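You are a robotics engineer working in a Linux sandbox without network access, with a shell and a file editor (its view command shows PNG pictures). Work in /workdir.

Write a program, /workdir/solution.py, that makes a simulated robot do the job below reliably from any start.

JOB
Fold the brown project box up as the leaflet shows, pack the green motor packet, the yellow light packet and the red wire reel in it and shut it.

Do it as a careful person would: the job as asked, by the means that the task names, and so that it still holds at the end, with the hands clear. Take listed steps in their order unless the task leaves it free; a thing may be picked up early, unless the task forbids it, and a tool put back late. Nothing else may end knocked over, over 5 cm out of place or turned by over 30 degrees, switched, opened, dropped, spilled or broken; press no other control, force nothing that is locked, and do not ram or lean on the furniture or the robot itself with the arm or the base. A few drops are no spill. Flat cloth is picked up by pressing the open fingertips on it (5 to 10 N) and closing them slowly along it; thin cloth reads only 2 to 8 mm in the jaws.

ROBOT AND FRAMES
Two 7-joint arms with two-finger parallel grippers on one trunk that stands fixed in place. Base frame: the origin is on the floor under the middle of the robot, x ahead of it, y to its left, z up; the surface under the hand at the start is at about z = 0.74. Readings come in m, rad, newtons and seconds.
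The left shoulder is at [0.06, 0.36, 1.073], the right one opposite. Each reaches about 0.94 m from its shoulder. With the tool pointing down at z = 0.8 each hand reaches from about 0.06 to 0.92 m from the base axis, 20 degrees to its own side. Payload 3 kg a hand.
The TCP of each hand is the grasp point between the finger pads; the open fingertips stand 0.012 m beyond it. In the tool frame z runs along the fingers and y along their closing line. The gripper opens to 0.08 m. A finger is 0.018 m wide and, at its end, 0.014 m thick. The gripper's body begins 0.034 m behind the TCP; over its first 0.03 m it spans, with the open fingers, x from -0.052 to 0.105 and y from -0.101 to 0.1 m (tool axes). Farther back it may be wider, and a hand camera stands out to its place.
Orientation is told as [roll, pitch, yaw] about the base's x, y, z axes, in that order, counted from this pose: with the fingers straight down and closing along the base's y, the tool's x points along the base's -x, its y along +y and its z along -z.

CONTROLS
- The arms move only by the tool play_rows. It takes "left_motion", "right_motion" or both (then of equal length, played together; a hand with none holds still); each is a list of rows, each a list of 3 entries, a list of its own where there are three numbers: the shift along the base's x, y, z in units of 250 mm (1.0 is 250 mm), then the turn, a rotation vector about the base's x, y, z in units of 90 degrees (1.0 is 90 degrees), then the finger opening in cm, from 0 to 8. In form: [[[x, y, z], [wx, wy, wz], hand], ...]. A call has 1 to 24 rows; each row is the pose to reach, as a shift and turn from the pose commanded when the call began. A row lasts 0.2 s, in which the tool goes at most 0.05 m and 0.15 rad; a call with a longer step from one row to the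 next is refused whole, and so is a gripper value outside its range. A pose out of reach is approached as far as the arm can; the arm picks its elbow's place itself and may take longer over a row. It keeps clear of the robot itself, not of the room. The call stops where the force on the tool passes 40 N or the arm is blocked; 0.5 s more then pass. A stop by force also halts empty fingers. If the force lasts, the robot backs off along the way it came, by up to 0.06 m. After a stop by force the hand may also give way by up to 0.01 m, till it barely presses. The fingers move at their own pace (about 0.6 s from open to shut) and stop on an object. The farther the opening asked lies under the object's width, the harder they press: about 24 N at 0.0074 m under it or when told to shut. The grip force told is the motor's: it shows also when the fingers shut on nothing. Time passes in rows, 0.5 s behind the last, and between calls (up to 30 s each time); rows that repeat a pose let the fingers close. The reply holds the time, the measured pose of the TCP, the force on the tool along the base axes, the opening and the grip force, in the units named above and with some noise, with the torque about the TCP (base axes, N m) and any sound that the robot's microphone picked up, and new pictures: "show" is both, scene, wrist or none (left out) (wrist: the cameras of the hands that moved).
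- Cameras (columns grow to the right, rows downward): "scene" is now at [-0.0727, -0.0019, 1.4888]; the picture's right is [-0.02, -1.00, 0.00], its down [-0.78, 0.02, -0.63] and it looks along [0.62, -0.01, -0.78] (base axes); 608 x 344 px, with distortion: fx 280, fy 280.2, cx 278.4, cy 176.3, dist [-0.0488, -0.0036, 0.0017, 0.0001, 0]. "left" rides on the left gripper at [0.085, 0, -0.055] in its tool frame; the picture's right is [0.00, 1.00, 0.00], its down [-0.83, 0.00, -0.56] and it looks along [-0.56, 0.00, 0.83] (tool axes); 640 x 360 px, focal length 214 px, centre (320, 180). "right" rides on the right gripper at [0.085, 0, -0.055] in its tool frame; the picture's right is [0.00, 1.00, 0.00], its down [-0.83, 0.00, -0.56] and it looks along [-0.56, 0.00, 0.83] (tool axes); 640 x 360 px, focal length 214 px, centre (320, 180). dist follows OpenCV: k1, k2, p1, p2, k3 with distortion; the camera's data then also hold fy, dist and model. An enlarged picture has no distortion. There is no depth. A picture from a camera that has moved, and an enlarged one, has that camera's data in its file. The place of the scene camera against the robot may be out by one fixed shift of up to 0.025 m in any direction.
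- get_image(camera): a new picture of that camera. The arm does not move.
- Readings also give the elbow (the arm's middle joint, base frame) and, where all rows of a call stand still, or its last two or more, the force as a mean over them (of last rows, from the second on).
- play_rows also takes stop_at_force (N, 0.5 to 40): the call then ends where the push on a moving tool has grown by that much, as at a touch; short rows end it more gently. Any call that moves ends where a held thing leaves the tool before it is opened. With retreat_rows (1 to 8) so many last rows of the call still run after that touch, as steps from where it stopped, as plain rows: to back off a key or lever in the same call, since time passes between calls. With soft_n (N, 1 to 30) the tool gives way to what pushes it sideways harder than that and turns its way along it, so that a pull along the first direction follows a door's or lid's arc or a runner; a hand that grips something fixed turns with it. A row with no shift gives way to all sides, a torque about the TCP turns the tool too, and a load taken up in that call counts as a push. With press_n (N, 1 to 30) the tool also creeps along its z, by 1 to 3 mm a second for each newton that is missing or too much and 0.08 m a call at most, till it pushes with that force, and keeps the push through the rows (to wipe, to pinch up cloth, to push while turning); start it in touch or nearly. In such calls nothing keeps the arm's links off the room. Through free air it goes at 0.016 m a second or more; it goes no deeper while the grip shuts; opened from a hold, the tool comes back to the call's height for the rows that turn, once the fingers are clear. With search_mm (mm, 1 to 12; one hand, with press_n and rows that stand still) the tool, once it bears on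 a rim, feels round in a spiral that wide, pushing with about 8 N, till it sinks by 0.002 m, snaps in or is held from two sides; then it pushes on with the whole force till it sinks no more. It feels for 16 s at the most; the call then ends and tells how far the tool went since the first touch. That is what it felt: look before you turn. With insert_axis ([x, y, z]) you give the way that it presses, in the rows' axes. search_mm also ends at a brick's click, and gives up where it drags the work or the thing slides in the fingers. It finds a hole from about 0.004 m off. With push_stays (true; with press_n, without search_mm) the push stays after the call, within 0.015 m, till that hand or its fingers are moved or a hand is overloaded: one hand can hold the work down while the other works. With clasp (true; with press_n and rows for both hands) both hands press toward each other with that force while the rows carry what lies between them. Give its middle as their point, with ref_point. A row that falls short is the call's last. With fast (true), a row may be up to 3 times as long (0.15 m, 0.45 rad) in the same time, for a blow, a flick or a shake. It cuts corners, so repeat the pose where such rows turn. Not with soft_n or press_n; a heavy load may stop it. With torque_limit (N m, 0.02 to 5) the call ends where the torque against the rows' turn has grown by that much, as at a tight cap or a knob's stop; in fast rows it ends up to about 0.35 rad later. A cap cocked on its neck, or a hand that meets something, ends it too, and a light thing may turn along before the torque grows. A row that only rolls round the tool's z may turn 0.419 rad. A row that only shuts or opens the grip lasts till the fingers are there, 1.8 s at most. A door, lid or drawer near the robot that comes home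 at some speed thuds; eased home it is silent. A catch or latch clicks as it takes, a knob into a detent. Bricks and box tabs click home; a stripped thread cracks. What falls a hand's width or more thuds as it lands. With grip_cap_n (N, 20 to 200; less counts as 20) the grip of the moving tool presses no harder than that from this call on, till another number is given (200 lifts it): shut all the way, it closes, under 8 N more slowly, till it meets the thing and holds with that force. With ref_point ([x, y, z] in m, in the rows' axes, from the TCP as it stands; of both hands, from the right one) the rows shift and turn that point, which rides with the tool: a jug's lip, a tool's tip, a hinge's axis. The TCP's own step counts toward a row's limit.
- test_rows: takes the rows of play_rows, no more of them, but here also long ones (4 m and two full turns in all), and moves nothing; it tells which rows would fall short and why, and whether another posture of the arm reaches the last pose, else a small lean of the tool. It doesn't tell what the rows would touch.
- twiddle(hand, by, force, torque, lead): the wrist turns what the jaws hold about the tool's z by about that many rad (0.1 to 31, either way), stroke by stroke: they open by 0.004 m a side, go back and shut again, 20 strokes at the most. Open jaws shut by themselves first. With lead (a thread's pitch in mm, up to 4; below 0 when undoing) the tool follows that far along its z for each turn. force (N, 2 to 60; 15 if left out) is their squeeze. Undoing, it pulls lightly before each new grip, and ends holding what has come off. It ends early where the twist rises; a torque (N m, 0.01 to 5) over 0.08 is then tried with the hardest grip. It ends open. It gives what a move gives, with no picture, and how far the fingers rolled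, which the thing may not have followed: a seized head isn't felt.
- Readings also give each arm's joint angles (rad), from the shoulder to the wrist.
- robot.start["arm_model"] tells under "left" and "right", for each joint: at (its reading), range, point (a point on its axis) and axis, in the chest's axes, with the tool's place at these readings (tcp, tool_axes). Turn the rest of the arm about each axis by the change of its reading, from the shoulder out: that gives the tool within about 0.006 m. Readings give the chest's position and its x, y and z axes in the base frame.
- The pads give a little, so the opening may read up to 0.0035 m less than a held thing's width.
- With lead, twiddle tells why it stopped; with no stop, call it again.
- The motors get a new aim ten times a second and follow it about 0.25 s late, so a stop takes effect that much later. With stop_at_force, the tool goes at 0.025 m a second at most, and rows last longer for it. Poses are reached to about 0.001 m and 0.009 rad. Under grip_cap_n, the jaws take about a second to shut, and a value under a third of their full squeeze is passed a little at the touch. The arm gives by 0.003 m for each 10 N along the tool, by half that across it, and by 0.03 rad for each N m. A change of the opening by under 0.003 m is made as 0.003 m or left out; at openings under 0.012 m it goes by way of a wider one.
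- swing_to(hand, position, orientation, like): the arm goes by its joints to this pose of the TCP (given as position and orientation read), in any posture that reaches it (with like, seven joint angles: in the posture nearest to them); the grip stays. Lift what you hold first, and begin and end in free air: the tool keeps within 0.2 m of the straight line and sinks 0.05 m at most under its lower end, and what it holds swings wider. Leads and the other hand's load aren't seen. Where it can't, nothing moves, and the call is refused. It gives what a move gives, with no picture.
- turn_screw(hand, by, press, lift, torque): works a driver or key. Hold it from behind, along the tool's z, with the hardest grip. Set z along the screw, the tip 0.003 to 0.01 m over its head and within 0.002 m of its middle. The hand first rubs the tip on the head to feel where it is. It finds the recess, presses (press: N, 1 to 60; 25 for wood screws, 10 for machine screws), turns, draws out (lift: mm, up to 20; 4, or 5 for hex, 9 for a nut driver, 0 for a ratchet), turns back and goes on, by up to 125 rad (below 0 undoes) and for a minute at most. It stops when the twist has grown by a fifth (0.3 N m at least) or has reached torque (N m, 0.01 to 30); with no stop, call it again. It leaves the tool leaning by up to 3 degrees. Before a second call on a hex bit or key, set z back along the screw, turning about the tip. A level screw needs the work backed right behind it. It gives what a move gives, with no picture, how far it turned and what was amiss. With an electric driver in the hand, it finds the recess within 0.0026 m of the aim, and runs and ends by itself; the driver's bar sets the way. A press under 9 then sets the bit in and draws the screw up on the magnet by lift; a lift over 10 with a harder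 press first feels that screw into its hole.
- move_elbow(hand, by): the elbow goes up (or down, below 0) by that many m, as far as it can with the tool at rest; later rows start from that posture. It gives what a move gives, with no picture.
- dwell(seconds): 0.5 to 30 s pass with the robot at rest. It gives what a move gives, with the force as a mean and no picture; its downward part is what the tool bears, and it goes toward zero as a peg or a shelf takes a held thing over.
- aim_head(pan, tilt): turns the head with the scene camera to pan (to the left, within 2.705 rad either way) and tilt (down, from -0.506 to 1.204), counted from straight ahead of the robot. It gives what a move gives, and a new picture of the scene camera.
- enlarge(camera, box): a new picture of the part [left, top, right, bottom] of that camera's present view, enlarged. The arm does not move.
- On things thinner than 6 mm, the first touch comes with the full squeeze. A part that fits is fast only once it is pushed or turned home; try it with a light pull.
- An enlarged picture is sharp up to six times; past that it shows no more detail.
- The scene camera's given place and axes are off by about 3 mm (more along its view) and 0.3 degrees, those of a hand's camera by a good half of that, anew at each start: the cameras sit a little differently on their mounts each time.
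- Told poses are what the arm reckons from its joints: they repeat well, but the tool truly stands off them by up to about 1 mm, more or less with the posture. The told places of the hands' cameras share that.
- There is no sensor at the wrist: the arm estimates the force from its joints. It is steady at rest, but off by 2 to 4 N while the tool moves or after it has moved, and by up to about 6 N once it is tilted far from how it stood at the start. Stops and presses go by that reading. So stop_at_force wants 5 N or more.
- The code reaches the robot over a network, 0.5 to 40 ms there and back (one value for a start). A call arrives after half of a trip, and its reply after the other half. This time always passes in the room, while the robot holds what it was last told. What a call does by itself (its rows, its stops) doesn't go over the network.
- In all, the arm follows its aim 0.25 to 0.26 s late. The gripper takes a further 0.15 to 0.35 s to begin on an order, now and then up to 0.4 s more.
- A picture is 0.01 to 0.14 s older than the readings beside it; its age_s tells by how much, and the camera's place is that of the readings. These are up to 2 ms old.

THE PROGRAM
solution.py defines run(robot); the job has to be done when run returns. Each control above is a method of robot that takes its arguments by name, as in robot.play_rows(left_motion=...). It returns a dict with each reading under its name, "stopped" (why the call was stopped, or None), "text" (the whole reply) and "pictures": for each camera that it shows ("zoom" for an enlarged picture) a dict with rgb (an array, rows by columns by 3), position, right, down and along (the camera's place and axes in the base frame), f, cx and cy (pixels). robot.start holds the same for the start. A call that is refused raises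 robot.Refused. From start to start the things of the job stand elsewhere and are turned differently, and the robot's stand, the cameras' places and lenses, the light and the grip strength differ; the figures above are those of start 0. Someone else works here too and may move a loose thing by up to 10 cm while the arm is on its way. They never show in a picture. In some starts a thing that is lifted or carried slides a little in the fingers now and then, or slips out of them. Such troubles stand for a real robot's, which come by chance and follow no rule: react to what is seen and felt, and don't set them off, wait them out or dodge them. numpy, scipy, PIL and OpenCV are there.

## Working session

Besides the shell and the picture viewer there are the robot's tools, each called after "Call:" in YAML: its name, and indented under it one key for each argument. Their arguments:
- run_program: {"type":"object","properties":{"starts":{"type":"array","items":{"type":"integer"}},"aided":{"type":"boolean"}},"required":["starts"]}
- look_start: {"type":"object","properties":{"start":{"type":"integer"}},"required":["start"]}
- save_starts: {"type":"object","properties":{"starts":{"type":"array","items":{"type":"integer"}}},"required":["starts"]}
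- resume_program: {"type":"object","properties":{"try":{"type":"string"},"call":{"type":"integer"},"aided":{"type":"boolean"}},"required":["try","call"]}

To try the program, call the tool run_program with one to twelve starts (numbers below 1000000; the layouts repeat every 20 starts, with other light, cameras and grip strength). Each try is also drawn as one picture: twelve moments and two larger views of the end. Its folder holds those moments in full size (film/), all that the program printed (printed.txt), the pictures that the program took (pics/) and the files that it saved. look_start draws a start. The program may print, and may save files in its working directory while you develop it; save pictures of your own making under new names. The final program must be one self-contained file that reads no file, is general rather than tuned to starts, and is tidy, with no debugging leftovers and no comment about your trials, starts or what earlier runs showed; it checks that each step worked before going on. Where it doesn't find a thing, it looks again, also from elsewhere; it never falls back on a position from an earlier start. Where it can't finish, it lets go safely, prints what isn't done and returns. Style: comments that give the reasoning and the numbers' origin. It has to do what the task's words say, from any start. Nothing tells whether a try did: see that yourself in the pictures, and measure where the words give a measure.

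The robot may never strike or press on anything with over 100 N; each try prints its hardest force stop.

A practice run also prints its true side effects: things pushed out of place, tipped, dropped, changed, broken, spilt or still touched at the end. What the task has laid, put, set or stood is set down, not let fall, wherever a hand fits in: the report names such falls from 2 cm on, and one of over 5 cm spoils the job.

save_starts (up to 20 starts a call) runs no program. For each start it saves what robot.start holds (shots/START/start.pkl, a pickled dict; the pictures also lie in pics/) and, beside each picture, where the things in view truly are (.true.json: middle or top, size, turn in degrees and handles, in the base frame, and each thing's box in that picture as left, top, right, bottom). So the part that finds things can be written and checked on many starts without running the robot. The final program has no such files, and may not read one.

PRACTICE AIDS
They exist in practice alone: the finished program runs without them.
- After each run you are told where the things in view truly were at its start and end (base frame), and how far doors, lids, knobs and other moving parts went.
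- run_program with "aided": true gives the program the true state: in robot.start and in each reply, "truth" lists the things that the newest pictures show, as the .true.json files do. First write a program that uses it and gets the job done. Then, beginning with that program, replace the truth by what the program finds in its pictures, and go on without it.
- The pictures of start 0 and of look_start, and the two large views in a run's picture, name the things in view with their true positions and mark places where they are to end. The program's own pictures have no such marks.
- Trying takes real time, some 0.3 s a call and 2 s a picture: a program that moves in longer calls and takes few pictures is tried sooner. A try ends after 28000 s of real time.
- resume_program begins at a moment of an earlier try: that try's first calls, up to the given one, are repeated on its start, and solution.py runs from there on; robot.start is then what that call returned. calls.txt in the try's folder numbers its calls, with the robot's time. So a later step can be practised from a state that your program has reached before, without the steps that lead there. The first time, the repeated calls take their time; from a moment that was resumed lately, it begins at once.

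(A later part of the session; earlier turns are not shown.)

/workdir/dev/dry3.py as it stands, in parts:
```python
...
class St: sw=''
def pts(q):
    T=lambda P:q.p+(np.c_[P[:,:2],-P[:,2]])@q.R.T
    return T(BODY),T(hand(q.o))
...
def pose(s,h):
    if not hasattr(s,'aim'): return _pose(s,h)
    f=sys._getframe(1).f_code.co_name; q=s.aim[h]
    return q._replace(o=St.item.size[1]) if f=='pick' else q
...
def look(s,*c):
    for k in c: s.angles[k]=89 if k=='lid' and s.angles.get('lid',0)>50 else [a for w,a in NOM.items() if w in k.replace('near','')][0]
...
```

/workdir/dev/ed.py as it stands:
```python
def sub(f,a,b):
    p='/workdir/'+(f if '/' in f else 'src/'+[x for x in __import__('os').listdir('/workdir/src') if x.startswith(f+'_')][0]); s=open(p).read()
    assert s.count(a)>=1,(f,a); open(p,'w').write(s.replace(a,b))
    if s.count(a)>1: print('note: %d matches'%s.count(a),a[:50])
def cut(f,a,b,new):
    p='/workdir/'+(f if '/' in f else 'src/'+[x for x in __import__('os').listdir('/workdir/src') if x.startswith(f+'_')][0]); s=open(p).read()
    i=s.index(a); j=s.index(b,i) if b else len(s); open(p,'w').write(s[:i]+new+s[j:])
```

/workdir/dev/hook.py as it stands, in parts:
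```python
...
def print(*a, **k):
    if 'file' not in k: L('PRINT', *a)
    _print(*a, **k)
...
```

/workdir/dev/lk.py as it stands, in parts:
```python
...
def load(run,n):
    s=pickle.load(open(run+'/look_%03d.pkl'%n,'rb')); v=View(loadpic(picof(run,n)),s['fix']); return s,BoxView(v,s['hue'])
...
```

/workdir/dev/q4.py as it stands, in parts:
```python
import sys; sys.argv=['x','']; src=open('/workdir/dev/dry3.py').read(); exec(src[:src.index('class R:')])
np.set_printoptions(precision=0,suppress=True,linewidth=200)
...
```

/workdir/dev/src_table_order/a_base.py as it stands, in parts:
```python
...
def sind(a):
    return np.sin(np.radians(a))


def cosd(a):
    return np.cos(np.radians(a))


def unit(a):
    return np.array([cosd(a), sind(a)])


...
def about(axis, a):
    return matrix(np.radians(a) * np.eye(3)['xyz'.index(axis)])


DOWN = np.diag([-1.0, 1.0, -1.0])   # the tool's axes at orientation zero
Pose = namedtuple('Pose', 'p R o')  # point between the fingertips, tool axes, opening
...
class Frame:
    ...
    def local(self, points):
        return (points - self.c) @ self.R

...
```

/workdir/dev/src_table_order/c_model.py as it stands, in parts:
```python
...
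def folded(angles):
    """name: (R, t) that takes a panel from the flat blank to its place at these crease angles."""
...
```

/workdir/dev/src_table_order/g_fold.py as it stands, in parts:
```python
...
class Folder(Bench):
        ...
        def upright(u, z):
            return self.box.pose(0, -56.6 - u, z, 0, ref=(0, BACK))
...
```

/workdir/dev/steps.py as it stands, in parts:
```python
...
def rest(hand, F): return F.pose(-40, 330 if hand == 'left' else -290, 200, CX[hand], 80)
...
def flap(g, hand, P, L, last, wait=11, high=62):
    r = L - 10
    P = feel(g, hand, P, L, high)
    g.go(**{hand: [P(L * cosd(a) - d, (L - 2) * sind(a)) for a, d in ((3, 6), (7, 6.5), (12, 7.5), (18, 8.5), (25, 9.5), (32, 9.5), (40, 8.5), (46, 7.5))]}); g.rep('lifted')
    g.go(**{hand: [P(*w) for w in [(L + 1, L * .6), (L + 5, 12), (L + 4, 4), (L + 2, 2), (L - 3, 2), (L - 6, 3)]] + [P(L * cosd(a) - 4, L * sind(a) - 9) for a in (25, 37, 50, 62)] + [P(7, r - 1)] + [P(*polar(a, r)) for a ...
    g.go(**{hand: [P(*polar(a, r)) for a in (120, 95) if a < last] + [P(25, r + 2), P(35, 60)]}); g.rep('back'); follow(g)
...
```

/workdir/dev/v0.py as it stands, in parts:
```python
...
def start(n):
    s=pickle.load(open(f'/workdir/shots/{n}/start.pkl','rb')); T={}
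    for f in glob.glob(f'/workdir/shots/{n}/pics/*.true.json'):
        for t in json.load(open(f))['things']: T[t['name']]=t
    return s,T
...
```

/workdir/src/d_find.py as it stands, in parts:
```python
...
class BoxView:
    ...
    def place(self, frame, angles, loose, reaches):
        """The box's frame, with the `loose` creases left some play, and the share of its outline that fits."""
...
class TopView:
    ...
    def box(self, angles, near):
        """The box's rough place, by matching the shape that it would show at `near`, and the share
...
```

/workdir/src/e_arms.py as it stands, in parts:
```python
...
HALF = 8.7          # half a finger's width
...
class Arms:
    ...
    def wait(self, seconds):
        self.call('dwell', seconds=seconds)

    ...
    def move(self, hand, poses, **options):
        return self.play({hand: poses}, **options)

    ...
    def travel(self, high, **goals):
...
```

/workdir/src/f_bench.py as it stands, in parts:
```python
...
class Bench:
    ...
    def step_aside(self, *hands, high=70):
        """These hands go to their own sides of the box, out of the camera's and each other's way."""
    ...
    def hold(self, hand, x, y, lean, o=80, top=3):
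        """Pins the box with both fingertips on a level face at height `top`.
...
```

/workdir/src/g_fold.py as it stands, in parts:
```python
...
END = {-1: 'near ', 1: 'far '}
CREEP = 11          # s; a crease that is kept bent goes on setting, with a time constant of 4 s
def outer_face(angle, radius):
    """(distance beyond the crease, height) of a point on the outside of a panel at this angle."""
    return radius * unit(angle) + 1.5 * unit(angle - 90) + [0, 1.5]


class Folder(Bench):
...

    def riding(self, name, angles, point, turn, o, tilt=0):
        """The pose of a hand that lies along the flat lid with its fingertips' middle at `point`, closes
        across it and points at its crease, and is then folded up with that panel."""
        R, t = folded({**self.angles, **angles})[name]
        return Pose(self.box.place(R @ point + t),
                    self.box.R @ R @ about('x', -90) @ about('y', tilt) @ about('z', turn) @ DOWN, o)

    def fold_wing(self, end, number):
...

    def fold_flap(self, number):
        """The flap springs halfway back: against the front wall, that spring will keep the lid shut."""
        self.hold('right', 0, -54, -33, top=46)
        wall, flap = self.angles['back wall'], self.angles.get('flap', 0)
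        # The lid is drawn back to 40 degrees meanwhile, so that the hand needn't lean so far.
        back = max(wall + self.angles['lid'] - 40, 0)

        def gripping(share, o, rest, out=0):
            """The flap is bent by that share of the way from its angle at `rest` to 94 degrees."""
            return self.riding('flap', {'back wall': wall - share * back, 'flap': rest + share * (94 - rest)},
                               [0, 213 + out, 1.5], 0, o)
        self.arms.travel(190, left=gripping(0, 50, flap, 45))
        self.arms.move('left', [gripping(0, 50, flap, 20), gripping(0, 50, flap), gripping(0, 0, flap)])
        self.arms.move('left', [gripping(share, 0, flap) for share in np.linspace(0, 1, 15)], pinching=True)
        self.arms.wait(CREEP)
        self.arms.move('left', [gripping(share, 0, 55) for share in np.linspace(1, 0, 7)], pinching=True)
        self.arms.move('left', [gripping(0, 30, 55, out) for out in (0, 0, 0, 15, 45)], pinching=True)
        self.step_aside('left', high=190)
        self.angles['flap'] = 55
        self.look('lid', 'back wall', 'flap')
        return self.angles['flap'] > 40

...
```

```bash
cd /workdir && W=150 dev/lg 066 19 "== fold the near wing" "== fold the flap" | cut -c1-150 | head -80; cat dev/dry3.py
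```

```text
#205 t400 == fold the near wing l[-63,25,78,152,-50,33,-30] e201,457,1351 r[-63,49,58,151,-45,12,-61] e245,-565,1247
#206 t404     l -141,210,130 o50 F1,1,0 r 0,-45,51 o80 F2,3,30 IW86 BW47 Li16 nBE90 fBE90 
#207 t408     l -107,113,90 o3 F0,-2,0 r 0,-45,51 o80 F3,2,31 IW86 BW47 Li16 nBE90 fBE90 
#208 t411     l -81,95,99 o3 F-2,-3,-2 r 0,-45,51 o80 F2,1,31 IW86 BW47 Li19 nBE90 nW102 fBE90 
#209 t416     l -80,95,99 o3 F-2,-3,-2 r 1,-45,51 o80 F2,1,31 IW86 BW47 Li19 nBE90 nW102 fBE90 
#210 t417     l -96,97,97 o3 F1,-2,0 r 0,-45,51 o80 F3,1,32 IW86 BW47 Li18 nBE90 nW60 fBE90 
#211 t419     l -105,102,141 o26 F0,0,-1 r 0,-45,51 o80 F3,2,31 IW86 BW47 Li18 nBE90 nW57 fBE90 
#212 t421     l -119,115,135 o44 F1,-2,0 r 0,-45,51 o80 F3,2,31 IW86 BW47 Li18 nBE90 nW57 fBE90 
#213 t425     l -76,114,102 o13 F-2,-2,1 r 0,-45,51 o80 F2,2,31 IW86 BW47 Li16 nBE90 nW45 fBE90 
#214 t437     l -76,114,102 o13 F-2,-2,1 r 0,-45,51 o80 F2,2,32 IW86 BW47 Li16 nBE90 nW45 fBE90 
#215 t439     l -141,210,130 o50 F0,-1,-2 r 0,-45,51 o80 F1,3,31 IW86 BW45 Li16 nBE90 nW45 fBE90 
#216 t442     l 1,335,100 o80 F0,-1,0 r 0,-45,51 o80 F1,3,31 IW86 BW45 Li15 nBE90 nW45 fBE90 
#217 t442 look box 447,-140 y3.0 e[-0.2  1. ] 0.0 sh0.82 mis71 Li=14/15 BW=47/45 nW=42/45 | IW86 BW45 Li15 nBE90 nW45 fBE90
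#217 t442 PRINT Not yet able to fold the near wing.
#218 t447     l -140,211,130 o50 F0,0,0 r 0,-45,51 o80 F0,3,31 IW86 BW45 Li15 nBE90 nW45 fBE90 
#219 t451     l -74,119,99 o13 F-2,-3,1 r 0,-45,51 o80 F2,2,30 WT94 IW85 BW45 Li15 nBE90 nW45 fBE90 
#220 t463     l -74,119,99 o13 F-2,-3,1 r 0,-45,51 o80 F2,2,30 WT94 IW85 BW45 Li15 nBE90 nW45 fBE90 
#221 t466     l -140,211,130 o50 F-1,-2,-2 r 0,-45,51 o80 F2,1,31 WT94 IW85 BW43 Li15 nBE90 nW45 fBE90 
#222 t469     l 0,335,100 o80 F0,-2,-1 r 0,-45,51 o80 F1,2,32 WT94 IW85 BW43 Li15 nBE90 nW45 fBE90 
#223 t469 look box 447,-140 y3.0 e[-0.2  1. ] -0.0 sh0.83 mis81 Li=12/15 BW=46/43 nW=42/45 | WT94 IW85 BW43 Li15 nBE90 nW45 fBE90
#223 t469 PRINT Not yet able to fold the near wing.
#224 t473     l -140,211,130 o50 F-1,0,0 r 0,-45,51 o80 F1,2,31 WT94 IW85 BW43 Li15 nBE90 nW45 fBE90 
#225 t478     l -77,122,97 o13 F-4,-2,1 r 0,-45,51 o80 F1,3,31 WT94 IW85 BW43 Li14 nBE90 nW150 fBE90 
#226 t489     l -76,122,97 o13 F-2,-1,1 r 0,-45,51 o80 F1,3,30 WT94 IW85 BW43 Li14 nBE90 nW150 fBE90 
#227 t492     l -145,209,130 o50 F2,-1,-2 r 0,-45,51 o80 F0,3,31 WT94 IW85 BW43 Li14 nBE90 nW90 fBE90 
#228 t495     l -1,336,101 o80 F0,-2,-1 r -1,-45,51 o80 F2,2,31 WT94 IW85 BW43 Li14 nBE90 nW90 fBE90 
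#229 t498     l 180,533,240 o80 F-1,-1,-2 r -1,-45,51 o80 F2,2,31 WT94 IW85 BW43 Li14 nBE90 nW90 fBE90 
#234 t504     l 0,335,100 o80 F1,-1,1 r 0,-45,51 o80 F2,3,31 WT94 IW85 BW43 Li14 nBE90 nW90 fBE90 
#235 t504 look box 447,-140 y2.6 e[0.5 0.9] -0.4 sh0.83 mis62 Li=12/14 BW=45/43 nW=88/90 | WT94 IW85 BW43 Li14 nBE90 nW90 fBE90
#235 t504 == fold the far wing l[-53,12,72,154,-28,25,-46] e176,383,1378 r[-63,49,58,151,-44,12,-61] e246,-565,1247
#236 t509     l 142,210,130 o50 F0,0,0 r 0,-45,51 o80 F2,3,32 WT94 IW85 BW43 Li14 nBE90 nW90 fBE90 
#237 t512     l 107,122,84 o3 F0,-1,1 r 0,-45,51 o80 F2,2,32 WT94 IW85 BW43 Li14 nBE90 nW90 fBE90 
#238 t516     l 82,104,96 o3 F3,-2,0 r 0,-45,51 o80 F2,2,33 WT94 IW85 BW43 Li14 nBE90 nW90 fBE90 fW101 
#239 t520     l 81,104,96 o3 F2,-1,0 r 0,-45,51 o80 F2,3,32 WT94 IW85 BW43 Li14 nBE90 nW90 fBE90 fW101 
#240 t522     l 96,106,94 o3 F-3,0,0 r 0,-45,51 o80 F2,2,32 WT94 IW85 BW43 Li15 nBE90 nW90 fBE90 fW60 
#241 t524     l 105,117,138 o26 F0,-2,-2 r 0,-45,51 o80 F2,2,33 WT94 IW85 BW43 Li15 nBE90 nW90 fBE90 fW57 
#242 t525     l 119,128,130 o44 F-1,-1,-1 r 0,-45,51 o80 F2,3,33 WT94 IW85 BW43 Li15 nBE90 nW90 fBE90 fW57 
#243 t530     l 76,123,97 o13 F0,-2,0 r 0,-45,51 o80 F2,2,32 WT94 IW85 BW43 Li15 nBE90 nW90 fBE90 fW45 
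#244 t541     l 76,123,97 o13 F0,-2,-1 r 0,-45,51 o80 F2,2,32 WT94 IW85 BW43 Li15 nBE90 nW90 fBE90 fW45 
#245 t544     l 142,210,130 o50 F0,-1,-1 r 0,-45,51 o80 F2,1,31 WT94 IW85 BW40 Li15 nBE90 nW90 fBE90 fW45 
#246 t548     l 0,335,100 o80 F1,-3,-1 r 0,-45,51 o80 F2,3,30 WT94 IW85 BW40 Li14 nBE90 nW90 fBE90 fW45 
#247 t550     l 180,533,240 o80 F0,-1,-1 r 0,-45,51 o80 F2,2,30 WT94 IW85 BW40 Li14 nBE90 nW90 fBE90 fW45 
#252 t556     l 0,336,101 o80 F1,-1,0 r 0,-45,51 o80 F1,4,31 WT94 IW85 BW40 Li14 nBE90 nW90 fBE90 fW45 
#253 t556 look box 447,-140 y2.7 e[0.  0.7] -0.3 sh0.84 mis55 Li=12/14 BW=42/40 fW=46/45 | WT94 IW85 BW40 Li14 nBE90 nW90 fBE90 fW45
#253 t556 PRINT Not yet able to fold the far wing.
#254 t561     l 141,210,130 o50 F0,0,0 r 0,-45,51 o80 F1,3,31 WT94 IW85 BW40 Li14 nBE90 nW90 fBE90 fW45 
#255 t566     l 87,126,95 o35 F10,0,1 r 0,-45,51 o80 F-4,3,32 WT94 IW84 BW40 Li13 nBE90 nW90 fBE90 fW79 
#256 t577     l 89,125,95 o35 F7,1,2 r 0,-44,51 o80 F-4,3,32 WT94 IW84 BW40 Li13 nBE90 nW90 fBE90 fW79 
#257 t580     l 153,206,131 o50 F0,-2,-1 r 1,-44,51 o80 F-4,3,31 WT94 IW84 BW36 Li13 nBE90 nW90 fBE90 fW57 
#258 t584     l 16,335,100 o80 F0,-1,0 r 1,-44,51 o80 F-5,2,30 WT94 IW84 BW37 Li13 nBE90 nW90 fBE90 fW57 
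#259 t587     l 204,527,240 o80 F0,-2,-1 r 1,-44,51 o80 F-5,3,30 WT94 IW84 BW37 Li15 nBE90 nW90 fBE90 fW57 
#264 t592     l 15,336,100 o80 F1,0,0 r 0,-44,51 o80 F-4,2,30 WT95 IW84 BW37 Li15 nBE90 nW90 fBE90 fW57 
#265 t592 look box 444,-141 y4.8 e[-0.2  1.3] -0.2 sh0.84 mis54 Li=14/15 BW=38/37 fW=60/57 | WT95 IW84 BW37 Li15 nBE90 nW90 fBE90 fW57
#265 t592 PRINT Not yet able to fold the far wing.
#266 t597     l 140,211,130 o50 F0,1,0 r 0,-44,51 o80 F-4,2,30 WT95 IW84 BW37 Li15 nBE90 nW90 fBE90 fW57 
#267 t602     l 74,132,89 o13 F4,-2,-1 r 1,-45,51 o80 F-4,2,30 WT95 IW84 BW37 Li14 nBE90 nW90 fBE90 fW150 
#268 t614     l 74,133,90 o13 F3,-1,-1 r 1,-44,51 o80 F-4,2,30 WT95 IW84 BW37 Li14 nBE90 nW90 fBE90 fW150 
#269 t616     l 142,211,130 o50 F0,-2,-1 r 1,-44,51 o80 F-4,2,29 WT95 IW84 BW37 Li14 nBE90 nW90 fBE90 fW90 
#270 t620     l 16,335,100 o80 F0,0,0 r 1,-44,51 o80 F-4,2,30 WT95 IW84 BW37 Li14 nBE90 nW90 fBE90 fW90 
#271 t623     l 203,527,240 o80 F0,0,-1 r 0,-44,51 o80 F-3,2,30 WT95 IW84 BW37 Li14 nBE90 nW90 fBE90 fW90 
#276 t629     l 15,335,100 o80 F1,-1,0 r 0,-44,51 o80 F-3,2,29 WT95 IW84 BW37 Li14 nBE90 nW90 fBE90 fW90 
#277 t629 look box 444,-141 y4.9 e[0.1 1. ] -0.1 sh0.85 mis69 Li=12/14 BW=38/37 fW=93/90 | WT95 IW84 BW37 Li14 nBE90 nW90 fBE90 fW90
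#277 t629 == fold the flap l[-54,13,73,154,-30,25,-45] e179,391,1375 r[-63,49,58,151,-45,12,-61] e245,-565,1246
# dry3.py "x,y;x,y" [words]: least arm clearance / hand gap / joint margin per step, elbows at their top
import sys,glob; src=open('/workdir/dev/dry.py').read(); exec(src[:src.index("class Dry")])
import os
SW=float(os.environ.get('SWL',0)),float(os.environ.get('SWR',0))
def swivel(m,q,h):
    P=fk(m,q)[2]; u=P[5]-P[0]; u/=np.linalg.norm(u); e=P[3]-P[0]; side=np.cross([0,0,1],u); side/=np.linalg.norm(side); up=np.cross(u,side)
    return np.arctan2(e@side,e@up)*(1 if h=='left' else -1)
def ik2(m,q,p,R,h):
    want=np.radians(SW[h=='right'])
    for it in range(30):
        p1,R1,P,A=fk(m,q); s=swivel(m,q,h); e=np.r_[p-p1,Rot.from_matrix(R@R1.T).as_rotvec(),.2*(want-s)]
        if np.abs(e).max()<1e-3: break
        J=np.vstack([np.cross(A,p1-P).T,A.T,[.2*(swivel(m,q+1e-4*d,h)-s)/1e-4 if k<4 else 0 for k,d in enumerate(np.eye(7))]])
        dq=J.T@np.linalg.solve(J@J.T+1e-4*np.eye(7),e); q=q+dq*min(1,.4/np.abs(dq).max())
    lo,hi=np.array(m['range']).T; g=np.minimum(q-lo,hi-q)[3:]
    return q,np.degrees(g.min())-99*(np.abs(e[:6]).max()>.004),int(g.argmin())+4
def mn(m,q,p,R,like=None):
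    for it in range(60):
        p1,R1,P,A=fk(m,q); e=np.r_[p-p1,Rot.from_matrix(R@R1.T).as_rotvec()]
        if np.abs(e).max()<3e-4 and (like is None or it>30): break
        J=np.vstack([np.cross(A,p1-P).T,A.T]); Ji=J.T@np.linalg.inv(J@J.T+1e-4*np.eye(6)); dq=Ji@e
        lo,hi=np.array(m['range']).T; st=((q>=hi-1e-6)&(dq>0))|((q<=lo+1e-6)&(dq<0))
        if st.any(): J=J*~st; Ji=J.T@np.linalg.inv(J@J.T+1e-4*np.eye(6)); dq=Ji@e
        if like is not None and it<30: dq+=.3*(np.eye(7)-Ji@J)@(like-q)
        q=np.clip(q+dq*min(1,.15/np.abs(dq).max()),lo,hi)
    lo,hi=np.array(m['range']).T; g=np.minimum(q-lo,hi-q)
    return q,np.degrees(g.min())-99*(np.abs(e).max()>.004),int(g.argmin())+1
def call(s,control,hand,like,**k):
    q=s.aim[hand]; q0=St.q[hand]; St.q[hand]=s.readings[hand+'_joint angles']=mn(M[hand],np.array(like),ns['tcp'](q)/1e3,q.R,np.array(like))[0]; s.readings[hand+'_elbow']=fk(M[hand],St.q[hand])[2][3]
    St.sw+='*%s%.0f'%(hand[0],max(np.linalg.norm(fk(M[hand],q0+t*(St.q[hand]-q0))[0]*1e3-ns['tcp'](q)) for t in(.25,.5,.75)))
ns={}; exec(''.join(open(f).read() for f in sorted(glob.glob('/workdir/src/?_*.py'))),ns); globals().update({k:ns[k] for k in('Frame','Bench','Job','Arms','Found','ITEMS','SIDE')})
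S=pickle.load(open('/workdir/shots/0/start.pkl','rb')); M=S['arm_model']
class St: sw=''
def pts(q):
    T=lambda P:q.p+(np.c_[P[:,:2],-P[:,2]])@q.R.T
    return T(BODY),T(hand(q.o))
def play(s,ways,**k):
    rows=s.rows(ways); n=len(next(iter(rows.values())))
    for i in range(n):
        for h in rows: s.aim[h]=rows[h][i]
        for h in rows:
            q=s.aim[h]; St.q[h],mg,j=mn(M[h],St.q[h],ns['tcp'](q)/1e3,q.R); s.readings[h+'_joint angles']=St.q[h]; s.readings[h+'_elbow']=fk(M[h],St.q[h])[2][3]; St.lim=min(St.lim,(mg,h[0]+str(j)+'@%d.%d'%(St.n,i)))
        A,B=pts(s.aim['left']),pts(s.aim['right']); CA,CB=caps(M['left'],St.q['left'],'left'),caps(M['right'],St.q['right'],'left')
        ta,tb=cKDTree(np.vstack(A)),cKDTree(np.vstack(B))
        St.gap=min(St.gap,(ta.query(np.vstack(B),distance_upper_bound=60)[0].min(),St.n))
        St.arm=min(St.arm,(min((np.linalg.norm(CA[:,None,:3]-CB[None,:,:3],axis=2)-CA[:,3:]-CB[:,3]).min(),(tb.query(CA[:,:3])[0]-CA[:,3]).min(),(ta.query(CB[:,:3])[0]-CB[:,3]).min()),St.n))
        P=St.box.local(np.vstack(A+B)); St.ext=np.maximum(St.ext,[(P[:,0]-.25*P[:,2]).max(),P[P[:,2]<48,1].max(initial=0),-P[P[:,2]<48,1].min(initial=0)])
    St.n+=1; return False
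Arms.play=play; Arms.wait=lambda s,t:0; Arms.sync=lambda s,h:0; Arms.call=call
_pose=Arms.pose
def pose(s,h):
    if not hasattr(s,'aim'): return _pose(s,h)
    f=sys._getframe(1).f_code.co_name; q=s.aim[h]
    return q._replace(o=St.item.size[1]) if f=='pick' else q
Arms.pose=pose
def lag(s,h):
    f=sys._getframe(1).f_code.co_name
    return np.array([0,0,7.]) if f=='hold' else 4.4*sys._getframe(1).f_locals['outward'] if f=='press_edge' else np.zeros(3)
Arms.lag=lag
NOM={'side':89,'ear':90,'front wall':47,'wing':95,'flap':54,'back wall':46,'lid':float(os.environ.get('LID',17))}
def look(s,*c):
    for k in c: s.angles[k]=89 if k=='lid' and s.angles.get('lid',0)>50 else [a for w,a in NOM.items() if w in k.replace('near','')][0]
Bench.look=look
class R: start=S
for at in sys.argv[1].split(';'):
    j=Job(R); j.box=j.work=St.box=Frame(*map(float,at.split(',')),0); j.arms.clicks=2; St.q={h:np.array(M[h]['at']) for h in M}; St.lim=St.gap=St.arm=(999,0); St.n=0; St.ext=np.zeros(3); St.sw=''; j.stand_back(); out=[St.sw]; yaw=float(os.environ.get('YAW',0)); j.box=Frame(*(j.work.point(0,44)+eval(os.environ.get('OFF','0,0,0'))-44*ns['about']('z',yaw)[:,1])[:2],yaw)
    if len(sys.argv)>2 and 'turn' not in sys.argv[2]: j.step_aside(*SIDE)
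    for st in list(j.steps())[2:]:
        if 'pack' in st[0] or len(sys.argv)>2 and not any(w in st[0] for w in sys.argv[2].split(',')): continue
        St.lim=St.gap=St.arm=(999,0); St.n=0; St.ext=np.zeros(3); St.sw=''; st[1](0)
        out.append(''.join(w[0] for w in st[0].split() if w!='the')+St.sw+(':%.0f@%d'%St.arm)*int(St.arm[0]<50)+(' g%.0f@%d'%St.gap)*int(St.gap[0]<35)+(' L%.0f%s'%St.lim)*int(St.lim[0]<15)+(' E%d,%d,%d'%tuple(St.ext))*('EXT' in os.environ))
    print(at,' | '.join(out),flush=True)
```

```bash
cd /workdir && cat dev/ed.py && sed -n 1,60p dev/dry.py
```

```text
def sub(f,a,b):
    p='/workdir/'+(f if '/' in f else 'src/'+[x for x in __import__('os').listdir('/workdir/src') if x.startswith(f+'_')][0]); s=open(p).read()
    assert s.count(a)>=1,(f,a); open(p,'w').write(s.replace(a,b))
    if s.count(a)>1: print('note: %d matches'%s.count(a),a[:50])
def cut(f,a,b,new):
    p='/workdir/'+(f if '/' in f else 'src/'+[x for x in __import__('os').listdir('/workdir/src') if x.startswith(f+'_')][0]); s=open(p).read()
    i=s.index(a); j=s.index(b,i) if b else len(s); open(p,'w').write(s[:i]+new+s[j:])
# offline run of solution.py with a perfect robot: prints the least gap between the hands and the least height of hand body/camera
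import sys, json, glob, pickle, numpy as np
from scipy.spatial import cKDTree
from scipy.spatial.transform import Rotation as Rot
DOWN=np.diag([-1.,1,-1])
def boxpts(x0,x1,y0,y1,w0,w1,d=7):
    g=[np.linspace(a,b,max(2,int((b-a)/d)+1)) for a,b in((x0,x1),(y0,y1),(w0,w1))]
    P=np.array(np.meshgrid(*g,indexing='ij')).reshape(3,-1).T
    k=np.zeros(len(P),bool)
    for i in range(3): k|=(P[:,i]==g[i][0])|(P[:,i]==g[i][-1])
    return P[k]
def cyl(r,w0,w1): return np.array([[r*np.cos(a),r*np.sin(a),w] for a in np.linspace(0,6.28,36) for w in np.arange(w0,w1+1,10)])
BODY=np.vstack([boxpts(-20,20,-102,102,46,70),boxpts(-29,29,-102,102,70,110),boxpts(-52,-29,-13,13,57,93),cyl(44,120,170),cyl(50,180,290)]+
   [[[x,y,w] for x,w in((77,75),(96,68),(110,81),(90,94),(93,80),(60,100),(45,105)) for y in(-14,0,14)]])
def hand(o):
    f=np.vstack([boxpts(-8.7,8.7,o/2,o/2+14,0,18),boxpts(-9,9,o/2+5,o/2+20,18,30),boxpts(-10.5,10.5,o/2+5,o/2+26,30,46)])
    return np.vstack([f,f*[1,-1,1]])
def fk(m,q):
    R=np.eye(3); t=np.zeros(3); P=[]; A=[]
    for p,a,d in zip(np.array(m['point']),np.array(m['axis']),np.array(q)-m['at']):
        P.append(R@p+t); A.append(R@a); Q=Rot.from_rotvec(a*d).as_matrix(); t=t+R@(p-Q@p); R=R@Q
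    z=np.array([0,0,1.073])
    return R@m['tcp']+t+z,R@np.array(m['tool_axes']).T,np.array(P)+z,np.array(A)
def ik(m,q,p,R):
    lo,hi=np.array(m['range']).T
    for it in range(40):
        p1,R1,P,A=fk(m,q); e=np.r_[p-p1,Rot.from_matrix(R@R1.T).as_rotvec()]
        if np.abs(e).max()<2e-4: break
        J=np.vstack([np.cross(A,p1-P).T,A.T]); Ji=J.T@np.linalg.inv(J@J.T+2e-4*np.eye(6)); dq=Ji@e+(it<2)*(np.eye(7)-Ji@J)@np.array([0,0,-.3*q[2],0,-.1*q[4],0,0]); q=np.clip(q+dq*min(1,.15/np.abs(dq).max()),lo,hi)
    return q,np.abs(e).max(),min((q-lo).min(),(hi-q).min()),int(np.argmin(np.minimum(q-lo,hi-q)))+1
def caps(m,q,h):
    _,_,P,A=fk(m,q); P=P*1000; s=A[5]*(1 if h=='right' else -1); W=P[5]; f=(W-P[3])/np.linalg.norm(W-P[3]); C=[]
    for a,b,r in((W+85*s,W+85*s-130*f,42),(W+50*s,W-20*s,52),(P[3],W-200*f,65),(W-200*f,W+85*s-130*f,45)):
        C+=[np.r_[a+(b-a)*t,r] for t in np.linspace(0,1,6)]
    return np.array(C)
class Dry:
    class Refused(Exception): pass
    def __init__(s,start,box=None):
        s.start=pickle.load(open(f'/workdir/shots/{start}/start.pkl','rb')); T={}
        for f in glob.glob(f'/workdir/shots/{start}/pics/*.true.json'):
            for t in json.load(open(f))['things']: T[t['name']]=t
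        if box: T['brown project box'].update(centre=[box[0],box[1],.741],yaw=box[2])
        s.start['truth']=list(T.values()); s.r=dict(s.start); s.r.update(stopped=None,text=''); s.n=0; s.t=0
        s.st={h:[np.array(s.start[h+'_position']),Rot.from_euler('xyz',s.start[h+'_orientation']).as_matrix()@DOWN,80] for h in('left','right')}
        s.m=s.start['arm_model']; s.q={h:np.array(s.m[h]['at']) for h in s.m}
    def pts(s,h,q):
        p,R,o=q; T=lambda P:p*1000+(np.c_[P[:,:2],12-P[:,2]])@R.T
        return T(BODY),T(hand(o))
    def play_rows(s,left_motion=None,right_motion=None,**kw):
        M={h:m for h,m in(('left',left_motion),('right',right_motion)) if m}; q0={h:list(s.st[h]) for h in s.st}; s.n+=1
        tip=(999,0); gap=(999,0); low=999; ag=(999,0); lim=(9,'')
        for i in range(len(next(iter(M.values())))):
            for h,m in M.items():
                q=[q0[h][0]+np.array(m[i][0])*.25,Rot.from_rotvec(np.array(m[i][1])*np.pi/2).as_matrix()@q0[h][1],m[i][2]*10]
                if not kw.get('fast') and np.linalg.norm(q[0]-s.st[h][0])>.0501: print('  !! long row',s.n)
                s.st[h]=q; s.q[h],e,mg,j=ik(s.m[h],s.q[h],q[0],q[1]); lim=min(lim,(mg-(e>.002),h+str(j)))
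            A,B=s.pts('left',s.st['left']),s.pts('right',s.st['right'])
            d=cKDTree(np.vstack(A)).query(np.vstack(B),distance_upper_bound=60)[0].min(); gap=min(gap,(d,i)); low=min(low,A[0][:,2].min()-740,B[0][:,2].min()-740)
            tip=min(tip,(float(min(A[1][:,2].min(),B[1][:,2].min())-740),i))
            CA,CB=caps(s.m['left'],s.q['left'],'left'),caps(s.m['right'],s.q['right'],'right')
```

```bash
cd /workdir && cat > /tmp/e.py <<'EOF'
exec(open('/workdir/dev/ed.py').read())
cut('g','    def riding(self','    def fold_flap','''    def riding(self, name, angles, point, turn, o, tilt=0, twist=0):
        """The pose of a hand that lies along the flat lid with its fingertips' middle at `point`, closes
        across it and points at its crease, and is then folded up with that panel."""
        R, t = folded({**self.angles, **angles})[name]
        return Pose(self.box.place(R @ point + t), self.box.R @ R @ about('y', twist) @ about('x', -90)
                    @ about('y', tilt) @ about('z', turn) @ DOWN, o)

    def fold_wing(self, end, number):
        """The wings don't guide themselves into the box, so they have to stay past upright."""
        name = END[end] + 'wing'
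        self.hold('right', 0, -54, -33, top=46)
        wall, lid, wing = (self.angles.get(crease, 0) for crease in ('back wall', 'lid', name))

        def gripping(a, o, back=0):
            point = [end * (106 + back * sind(22)), 162 + back * cosd(22), 1.5]
            return self.riding(name, {name: a}, point, 90 * end - 90, o, 22 * end)

        def pinch(a, drawn=1, back=0):
            """One pad's corner on the wing, 23 mm out, and the other's behind the lid, which it has `drawn`
            forward. The hand leans out so that its body clears the flap."""
            front = outer_face(a, 23)
            rear = np.array([min(front[0], -19), 0])
            twist = np.degrees(np.arctan2(*front - rear))
            u, z = (front + rear) / 2 + (HALF * cosd(30) + back * sind(30)) * unit(-twist)
            return self.riding('lid', {'back wall': wall + 16 * drawn, 'lid': lid + 9 * drawn},
                               [end * (84.7 + u), 172 + back * cosd(30), z], -90 * end - 90,
                               np.linalg.norm(front - rear), 30 * end, twist * end)
        self.arms.travel(70, left=self.box.pose(end * 140, 210, 130, -90, 50))
        if wing < 40:
            # The lid gives way to a push, but not to a twist.
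            self.arms.move('left', [gripping(wing, 50, back) for back in (45, 20, 0)] + [gripping(wing, 0)])
            self.arms.move('left', [gripping(a, 0) for a in np.linspace(wing, 102, 15)], pinching=True)
            self.arms.wait(4)
            self.arms.move('left', [gripping(a, 0) for a in (88, 74, 60)], pinching=True)
            self.arms.move('left', [gripping(60, 26)] * 3 + [gripping(60, 26, back) for back in (15, 45)], pinching=True)
        # A finger is in the way of more, so a pinch has to do the rest. The lid would follow or dodge the
        # push on the wing; drawn forward by 25 degrees, its own spring keeps it on the rear finger.
        self.arms.move('left', [pinch(35, -0.35, back) for back in (50, 20, 0)] + [pinch(35, drawn) for drawn in (0, 0.5, 1)])
        self.arms.move('left', [pinch(a) for a in np.linspace(45, 156 + number, 20)] + [pinch(156 + number)] * 3, pinching=True)
        self.arms.wait(CREEP)
        self.arms.move('left', [pinch(a) for a in (145, 130, 115, 100, 85, 70, 60)]
                       + [pinch(60, *row) for row in ((0.5, 0), (0, 0), (-0.35, 0), (-0.35, 50))], pinching=True)
        self.step_aside('left', high=150)
        self.angles[name] = 94
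        self.look('lid', 'back wall', name)
        return self.angles[name] > 88 - number

''')
EOF
python3 /tmp/e.py && EXT=1 python3 dev/dry3.py "447,-140;500,-40;470,-30;560,-40;436,-64;600,-100" "raise the back,wing,flap"
```

```text
447,-140  | rbw g32@6 E84,360,164 | fnw*l174*l174*l202*l2 L-99l5@8.11 E183,294,164 | ffw L3l2@5.12 E206,294,164 | ff*l1*l2*l11*l5 E183,0,164
500,-40  | rbw g32@6 E84,360,164 | fnw*l1*l1*l1*l0 L0l6@7.13 E130,294,164 | ffw L3l2@5.12 E206,294,164 | ff*l1*l2*l9*l4 E130,0,164
470,-30  | rbw g32@6 E84,360,164 | fnw*l174*l174*l202*l2 L-99l5@8.10 E160,294,164 | ffw L4l2@5.12 E206,294,164 | ff*l1*l2*l10*l5 E160,0,164
560,-40  | rbw g32@6 E84,360,164 | fnw L0l6@7.15 E84,294,164 | ffw L0l2@5.11 E206,294,164 | ff*l1*l3*l2*l1 E84,0,164
436,-64  | rbw g32@6 E84,360,164 | fnw*l1*l1*l59*l2 L-99l4@7.19 E194,294,164 | ffw L5l2@5.12 E206,294,164 | ff*l1*l2*l11*l5 L14l4@5.18 E194,0,164
600,-100  | rbw g32@6 E84,360,164 | fnw L0l6@7.15 E84,294,164 | ffw*l358*l2*l6*l28 L-99l4@7.10 E206,294,164 | ff E84,0,164
```

```bash
cd /workdir && python3 - <<'EOF'
import pickle,numpy as np
S=pickle.load(open('shots/0/start.pkl','rb')); print(np.degrees(S['arm_model']['left']['range']).round())
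EOF
sed -i "s/^    St.n+=1; return False/    St.n+=1; return False/" dev/dry3.py
python3 - <<'EOF'
s=open('/workdir/dev/dry3.py').read()
if 'JV' not in s:
    s=s.replace("        A,B=pts(s.aim['left'])","        if 'JV' in os.environ and (i%int(os.environ['JV'])==0 or i==n-1) and 'left' in rows: print(St.n,i,np.degrees(St.q['left']).round().astype(int),St.box.local(s.aim['left'].p).round(),s.aim['left'].R[:,2].round(2),round(mg))\n        A,B=pts(s.aim['left'])")
    open('/workdir/dev/dry3.py','w').write(s)
EOF
JV=4 python3 dev/dry3.py "470,-30" "raise the back,near wing" | tail -52 | head -42
```

```text
[[-164.  164.]
 [ -99.   99.]
 [-164.  164.]
 [   6.  174.]
 [-164.  164.]
 [ -33.  179.]
 [-209.  119.]]
8 8 [-72  31  75 151 -48  29  -3] [-11. 278.  95.] [-0.01 -0.15 -0.99] 23
8 12 [-79  32  79 152 -55  35 -24] [-16. 310.  98.] [-0.01 -0.06 -1.  ] 22
8 16 [-84  33  82 152 -60  39 -40] [-20. 334. 100.] [ 0.  0. -1.] 22
0 0 [-84  33  82 152 -60  39 -40] [-20. 334. 100.] [ 0.  0. -1.] 22
0 4 [-90  32 101 163 -56  39 -27] [-100.  251.  120.] [ 0.  0. -1.] 11
0 7 [-88  33 109 166 -54  40 -19] [-140.  210.  130.] [ 0.  0. -1.] 8
1 0 [-88  33 109 166 -58  38 -22] [-139.  204.  130.] [ 0.05 -0.01 -1.  ] 8
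1 4 [-86  27 108 167 -77  26 -29] [-133.  181.  128.] [ 0.23 -0.09 -0.97] 7
1 8 [ -79   19  100  163 -108   13  -24] [-128.  157.  127.] [ 0.35 -0.24 -0.91] 11
1 12 [ -65   28   86  158 -138   14  -25] [-123.  134.  125.] [ 0.37 -0.42 -0.83] 16
1 15 [ -48   36   71  153 -142   21  -25] [-106.  115.   88.] [ 0.37 -0.42 -0.83] 21
2 0 [ -48   36   71  153 -142   21  -25] [-106.  115.   88.] [ 0.37 -0.42 -0.83] 21
2 4 [ -45   31   72  153 -112   22  -19] [-103.  106.   93.] [ 0.33 -0.26 -0.91] 21
2 8 [-43  31  74 151 -83  28 -17] [-96.  99.  96.] [ 0.2  -0.14 -0.97] 23
2 12 [-43  36  75 147 -62  35  -9] [-86.  96.  98.] [ 0.02 -0.09 -1.  ] 27
2 14 [-42  39  74 145 -54  38  -3] [-80.  96.  97.] [-0.08 -0.09 -0.99] 29
3 0 [-43  38  74 146 -58  37  -6] [-83.  96.  98.] [-0.03 -0.09 -1.  ] 28
3 4 [-43  32  74 150 -75  30 -15] [-93.  97.  97.] [ 0.15 -0.11 -0.98] 24
3 5 [-43  31  74 151 -81  28 -16] [-95.  98.  96.] [ 0.19 -0.13 -0.97] 23
4 0 [-43  31  74 151 -81  28 -16] [-95.  98.  96.] [ 0.19 -0.13 -0.97] 23
4 4 [-60  29  93 155 -69  30 -25] [-104.  104.  140.] [ 0.19 -0.13 -0.97] 19
5 0 [-62  31  90 157 -71  25 -23] [-103.  111.  137.] [ 0.15 -0.22 -0.96] 17
5 4 [-64  39  70 159 -82   3 -15] [-100.  138.  126.] [ 0.08 -0.55 -0.83] 15
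5 8 [ -70   61   54  155 -106   -6    1] [-97. 164. 114.] [ 0.11 -0.81 -0.58] 19
5 12 [ -78   90   49  149 -116    6    0] [-88. 133.  87.] [ 0.16 -0.89 -0.43] 9
5 16 [ -73   89   66  154 -118   36   17] [-88. 102. 106.] [ 0.16 -0.67 -0.72] 10
5 18 [ -64   85   76  153 -112   49   24] [-88.  81. 112.] [ 0.16 -0.5  -0.85] 14
6 0 [ -64   86   77  154 -116   52   32] [-87.  79. 112.] [ 0.21 -0.48 -0.85] 13
6 4 [ -62   87   78  155 -122   59   49] [-85.  76. 112.] [ 0.31 -0.43 -0.85] 12
6 8 [ -59   88   80  155 -126   67   66] [-81.  73. 112.] [ 0.39 -0.34 -0.85] 11
6 12 [ -54   89   82  155 -127   78   81] [-78.  72. 112.] [ 0.45 -0.24 -0.86] 10
6 16 [ -49   90   85  154 -125   89   98] [-75.  73. 112.] [ 0.49 -0.11 -0.86] 9
6 20 [ -45   90   86  152 -123   95  106] [-72.  75. 112.] [ 0.5  -0.03 -0.87] 9
6 22 [ -45   90   86  152 -123   95  106] [-72.  75. 112.] [ 0.5  -0.03 -0.87] 9
7 0 [ -47   90   86  153 -124   93  103] [-74.  73. 112.] [ 0.5  -0.06 -0.86] 9
7 4 [ -54   89   82  155 -127   78   81] [-78.  72. 112.] [ 0.45 -0.24 -0.86] 10
7 8 [ -60   88   79  155 -125   65   61] [-82.  74. 112.] [ 0.37 -0.37 -0.85] 11
7 12 [ -68   89   73  155 -125   49   41] [-86.  87. 109.] [ 0.27 -0.54 -0.8 ] 10
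7 16 [ -81   95   54  152 -136   20   32] [-86. 123.  94.] [ 0.27 -0.81 -0.52] 4
7 19 [ -87   84   51  155 -130    6   28] [-99. 172. 112.] [ 0.27 -0.85 -0.46] 15
8 0 [ -88   79   57  159 -125    6   29] [-99. 172. 150.] [ 0.27 -0.85 -0.46] 15
8 4 [ -67   26   57  155 -108  -21   32] [-73. 226. 150.] [ 0.2  -0.63 -0.75] 12
```

```bash
cd /workdir && cat > /tmp/e.py <<'EOF'
exec(open('/workdir/dev/ed.py').read())
sub('g','tilt=0, twist=0):','tilt=0):')
sub('g','''self.box.R @ R @ about('y', twist) @ about('x', -90)
                    @ about('y', tilt) @ about('z', turn) @ DOWN, o)''','''
                    self.box.R @ R @ about('x', -90) @ about('y', tilt) @ about('z', turn) @ DOWN, o)''')
sub('g','place(R @ point + t), \n','place(R @ point + t),\n')
cut('g','        def pinch(a','        self.arms.travel(70, left=self.box.pose(end * 140','''        def pinch(a, drawn=1, back=0):
            """One pad's corner on the wing, 23 mm out, and the other's 15 mm behind the lid's edge, with
            the lid `drawn` forward. The hand leans out by 30 degrees so that its body clears the flap."""
            u, z = outer_face(a, 23)
            across = max(u + 15, 0) / cosd(30)
            roll, o = np.degrees(np.arctan2(across, z)), np.hypot(across, z)
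            out, z = [-across / 2, z / 2] + HALF * unit(-roll)
            x, y = [84.7 + u, 175] + out * unit(-30) + back * unit(60)
            return self.riding('lid', {'back wall': wall + 16 * drawn, 'lid': lid + 9 * drawn}, [end * x, y, z],
                               end * (roll - 90) - 90, o, 30 * end)
''')
EOF
python3 /tmp/e.py && EXT=1 python3 dev/dry3.py "447,-140;500,-40;470,-30;560,-40;436,-64;600,-100" "raise the back,wing,flap"; JV=4 python3 dev/dry3.py "470,-30" "raise the back,near wing" | tail -42 | head -36
```

```text
447,-140  | rbw g32@6 E84,360,164 | fnw*l1*l1*l0*l0 L0l7@6.16 E183,0,164 | ffw E224,0,164 | ff*l1*l2*l11*l5 E183,0,164
500,-40  | rbw g32@6 E84,360,164 | fnw*l174*l174*l202*l2 L-99l5@8.10 E130,0,164 | ffw E224,0,164 | ff*l1*l2*l9*l4 E130,0,164
470,-30  | rbw g32@6 E84,360,164 | fnw*l180*l180*l249*l2 L-99l1@9.4 E160,0,164 | ffw E224,0,164 | ff*l1*l2*l11*l5 E160,0,164
560,-40  | rbw g32@6 E84,360,164 | fnw L10l7@6.16 E84,0,164 | ffw L13l2@7.16 E224,0,164 | ff E84,0,164
436,-64  | rbw g32@6 E84,360,164 | fnw L0l7@6.16 E84,0,164 | ffw*l0*l0*l0*l0 L10l2@7.16 E224,0,164 | ff*l1*l2*l11*l5 L14l4@5.18 E194,0,164
600,-100  | rbw g32@6 E84,360,164 | fnw L12l7@6.16 E84,0,164 | ffw*l1*l2*l12*l6 L-76l4@5.15 E224,0,164 | ff E84,0,164
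1 8 [ -79   19  100  163 -108   13  -24] [-128.  157.  127.] [ 0.35 -0.24 -0.91] 11
1 12 [ -65   28   86  158 -138   14  -25] [-123.  134.  125.] [ 0.37 -0.42 -0.83] 16
1 15 [ -48   36   71  153 -142   21  -25] [-106.  115.   88.] [ 0.37 -0.42 -0.83] 21
2 0 [ -48   36   71  153 -142   21  -25] [-106.  115.   88.] [ 0.37 -0.42 -0.83] 21
2 4 [ -45   31   72  153 -112   22  -19] [-103.  106.   93.] [ 0.33 -0.26 -0.91] 21
2 8 [-43  31  74 151 -83  28 -17] [-96.  99.  96.] [ 0.2  -0.14 -0.97] 23
2 12 [-43  36  75 147 -62  35  -9] [-86.  96.  98.] [ 0.02 -0.09 -1.  ] 27
2 14 [-42  39  74 145 -54  38  -3] [-80.  96.  97.] [-0.08 -0.09 -0.99] 29
3 0 [-43  38  74 146 -58  37  -6] [-83.  96.  98.] [-0.03 -0.09 -1.  ] 28
3 4 [-43  32  74 150 -75  30 -15] [-93.  97.  97.] [ 0.15 -0.11 -0.98] 24
3 5 [-43  31  74 151 -81  28 -16] [-95.  98.  96.] [ 0.19 -0.13 -0.97] 23
4 0 [-43  31  74 151 -81  28 -16] [-95.  98.  96.] [ 0.19 -0.13 -0.97] 23
4 4 [-60  29  93 155 -69  30 -25] [-104.  104.  140.] [ 0.19 -0.13 -0.97] 19
5 0 [-63  28  92 157 -74  24 -17] [-105.  111.  139.] [ 0.2  -0.19 -0.96] 17
5 4 [ -69   33   86  159 -119   14   38] [-110.  139.  135.] [ 0.32 -0.4  -0.86] 15
5 8 [ -82   59   80  167 -149   31   64] [-114.  166.  131.] [ 0.5  -0.51 -0.7 ] 7
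5 12 [ -64   57   78  160 -139   41   63] [-89. 127. 106.] [ 0.5  -0.39 -0.77] 14
5 16 [ -44   44   87  152 -102   58   49] [-89.  83. 123.] [ 0.5  -0.03 -0.87] 22
6 0 [ -44   45   87  152 -103   58   55] [-89.  81. 122.] [ 0.5  -0.03 -0.87] 22
6 4 [ -42   46   86  151 -104   60   68] [-87.  77. 119.] [ 0.5  -0.03 -0.87] 23
6 8 [ -41   48   85  150 -105   61   84] [-84.  74. 116.] [ 0.5  -0.03 -0.87] 24
6 12 [ -41   50   84  150 -106   63  101] [-80.  72. 113.] [ 0.5  -0.03 -0.87] 18
6 16 [ -41   53   84  149 -107   64  119] [-76.  72. 111.] [ 0.5  -0.03 -0.87] 0
6 20 [ -41   53   83  149 -107   64  118] [-72.  75. 111.] [ 0.5  -0.03 -0.87] 1
6 22 [ -41   53   83  149 -107   64  118] [-72.  75. 111.] [ 0.5  -0.03 -0.87] 1
7 0 [ -41   53   83  149 -107   64  119] [-74.  73. 111.] [ 0.5  -0.03 -0.87] 0
7 4 [ -41   50   84  150 -105   62   95] [-81.  73. 114.] [ 0.5  -0.03 -0.87] 24
7 8 [ -42   47   85  151 -104   60   74] [-86.  76. 118.] [ 0.5  -0.03 -0.87] 23
7 12 [ -54   50   84  157 -119   49   71] [-88. 101. 115.] [ 0.5  -0.22 -0.84] 17
7 16 [ -68   63   72  159 -153   36   82] [-88. 135.  96.] [ 0.5  -0.51 -0.7 ] 11
7 18 [ -80   58   80  166 -149   31   80] [-113.  161.  131.] [ 0.5  -0.51 -0.7 ] 8
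8 0 [ -83   56   85  167 -144   30   79] [-113.  161.  150.] [ 0.5  -0.51 -0.7 ] 7
8 4 [ -98    2  100  155 -113  -17   51] [-71. 238. 150.] [ 0.29 -0.31 -0.9 ] 16
8 8 [-154  -15  159  130 -164  -33   88] [-30. 315. 150.] [ 0.06 -0.07 -1.  ] -99
8 11 [-155  -24  159  125 -164  -33   82] [-20. 334. 100.] [-0. -0. -1.] -99
9 0 [-155  -24  159  125 -164  -33   82] [-20. 334. 100.] [-0. -0. -1.] -99
```

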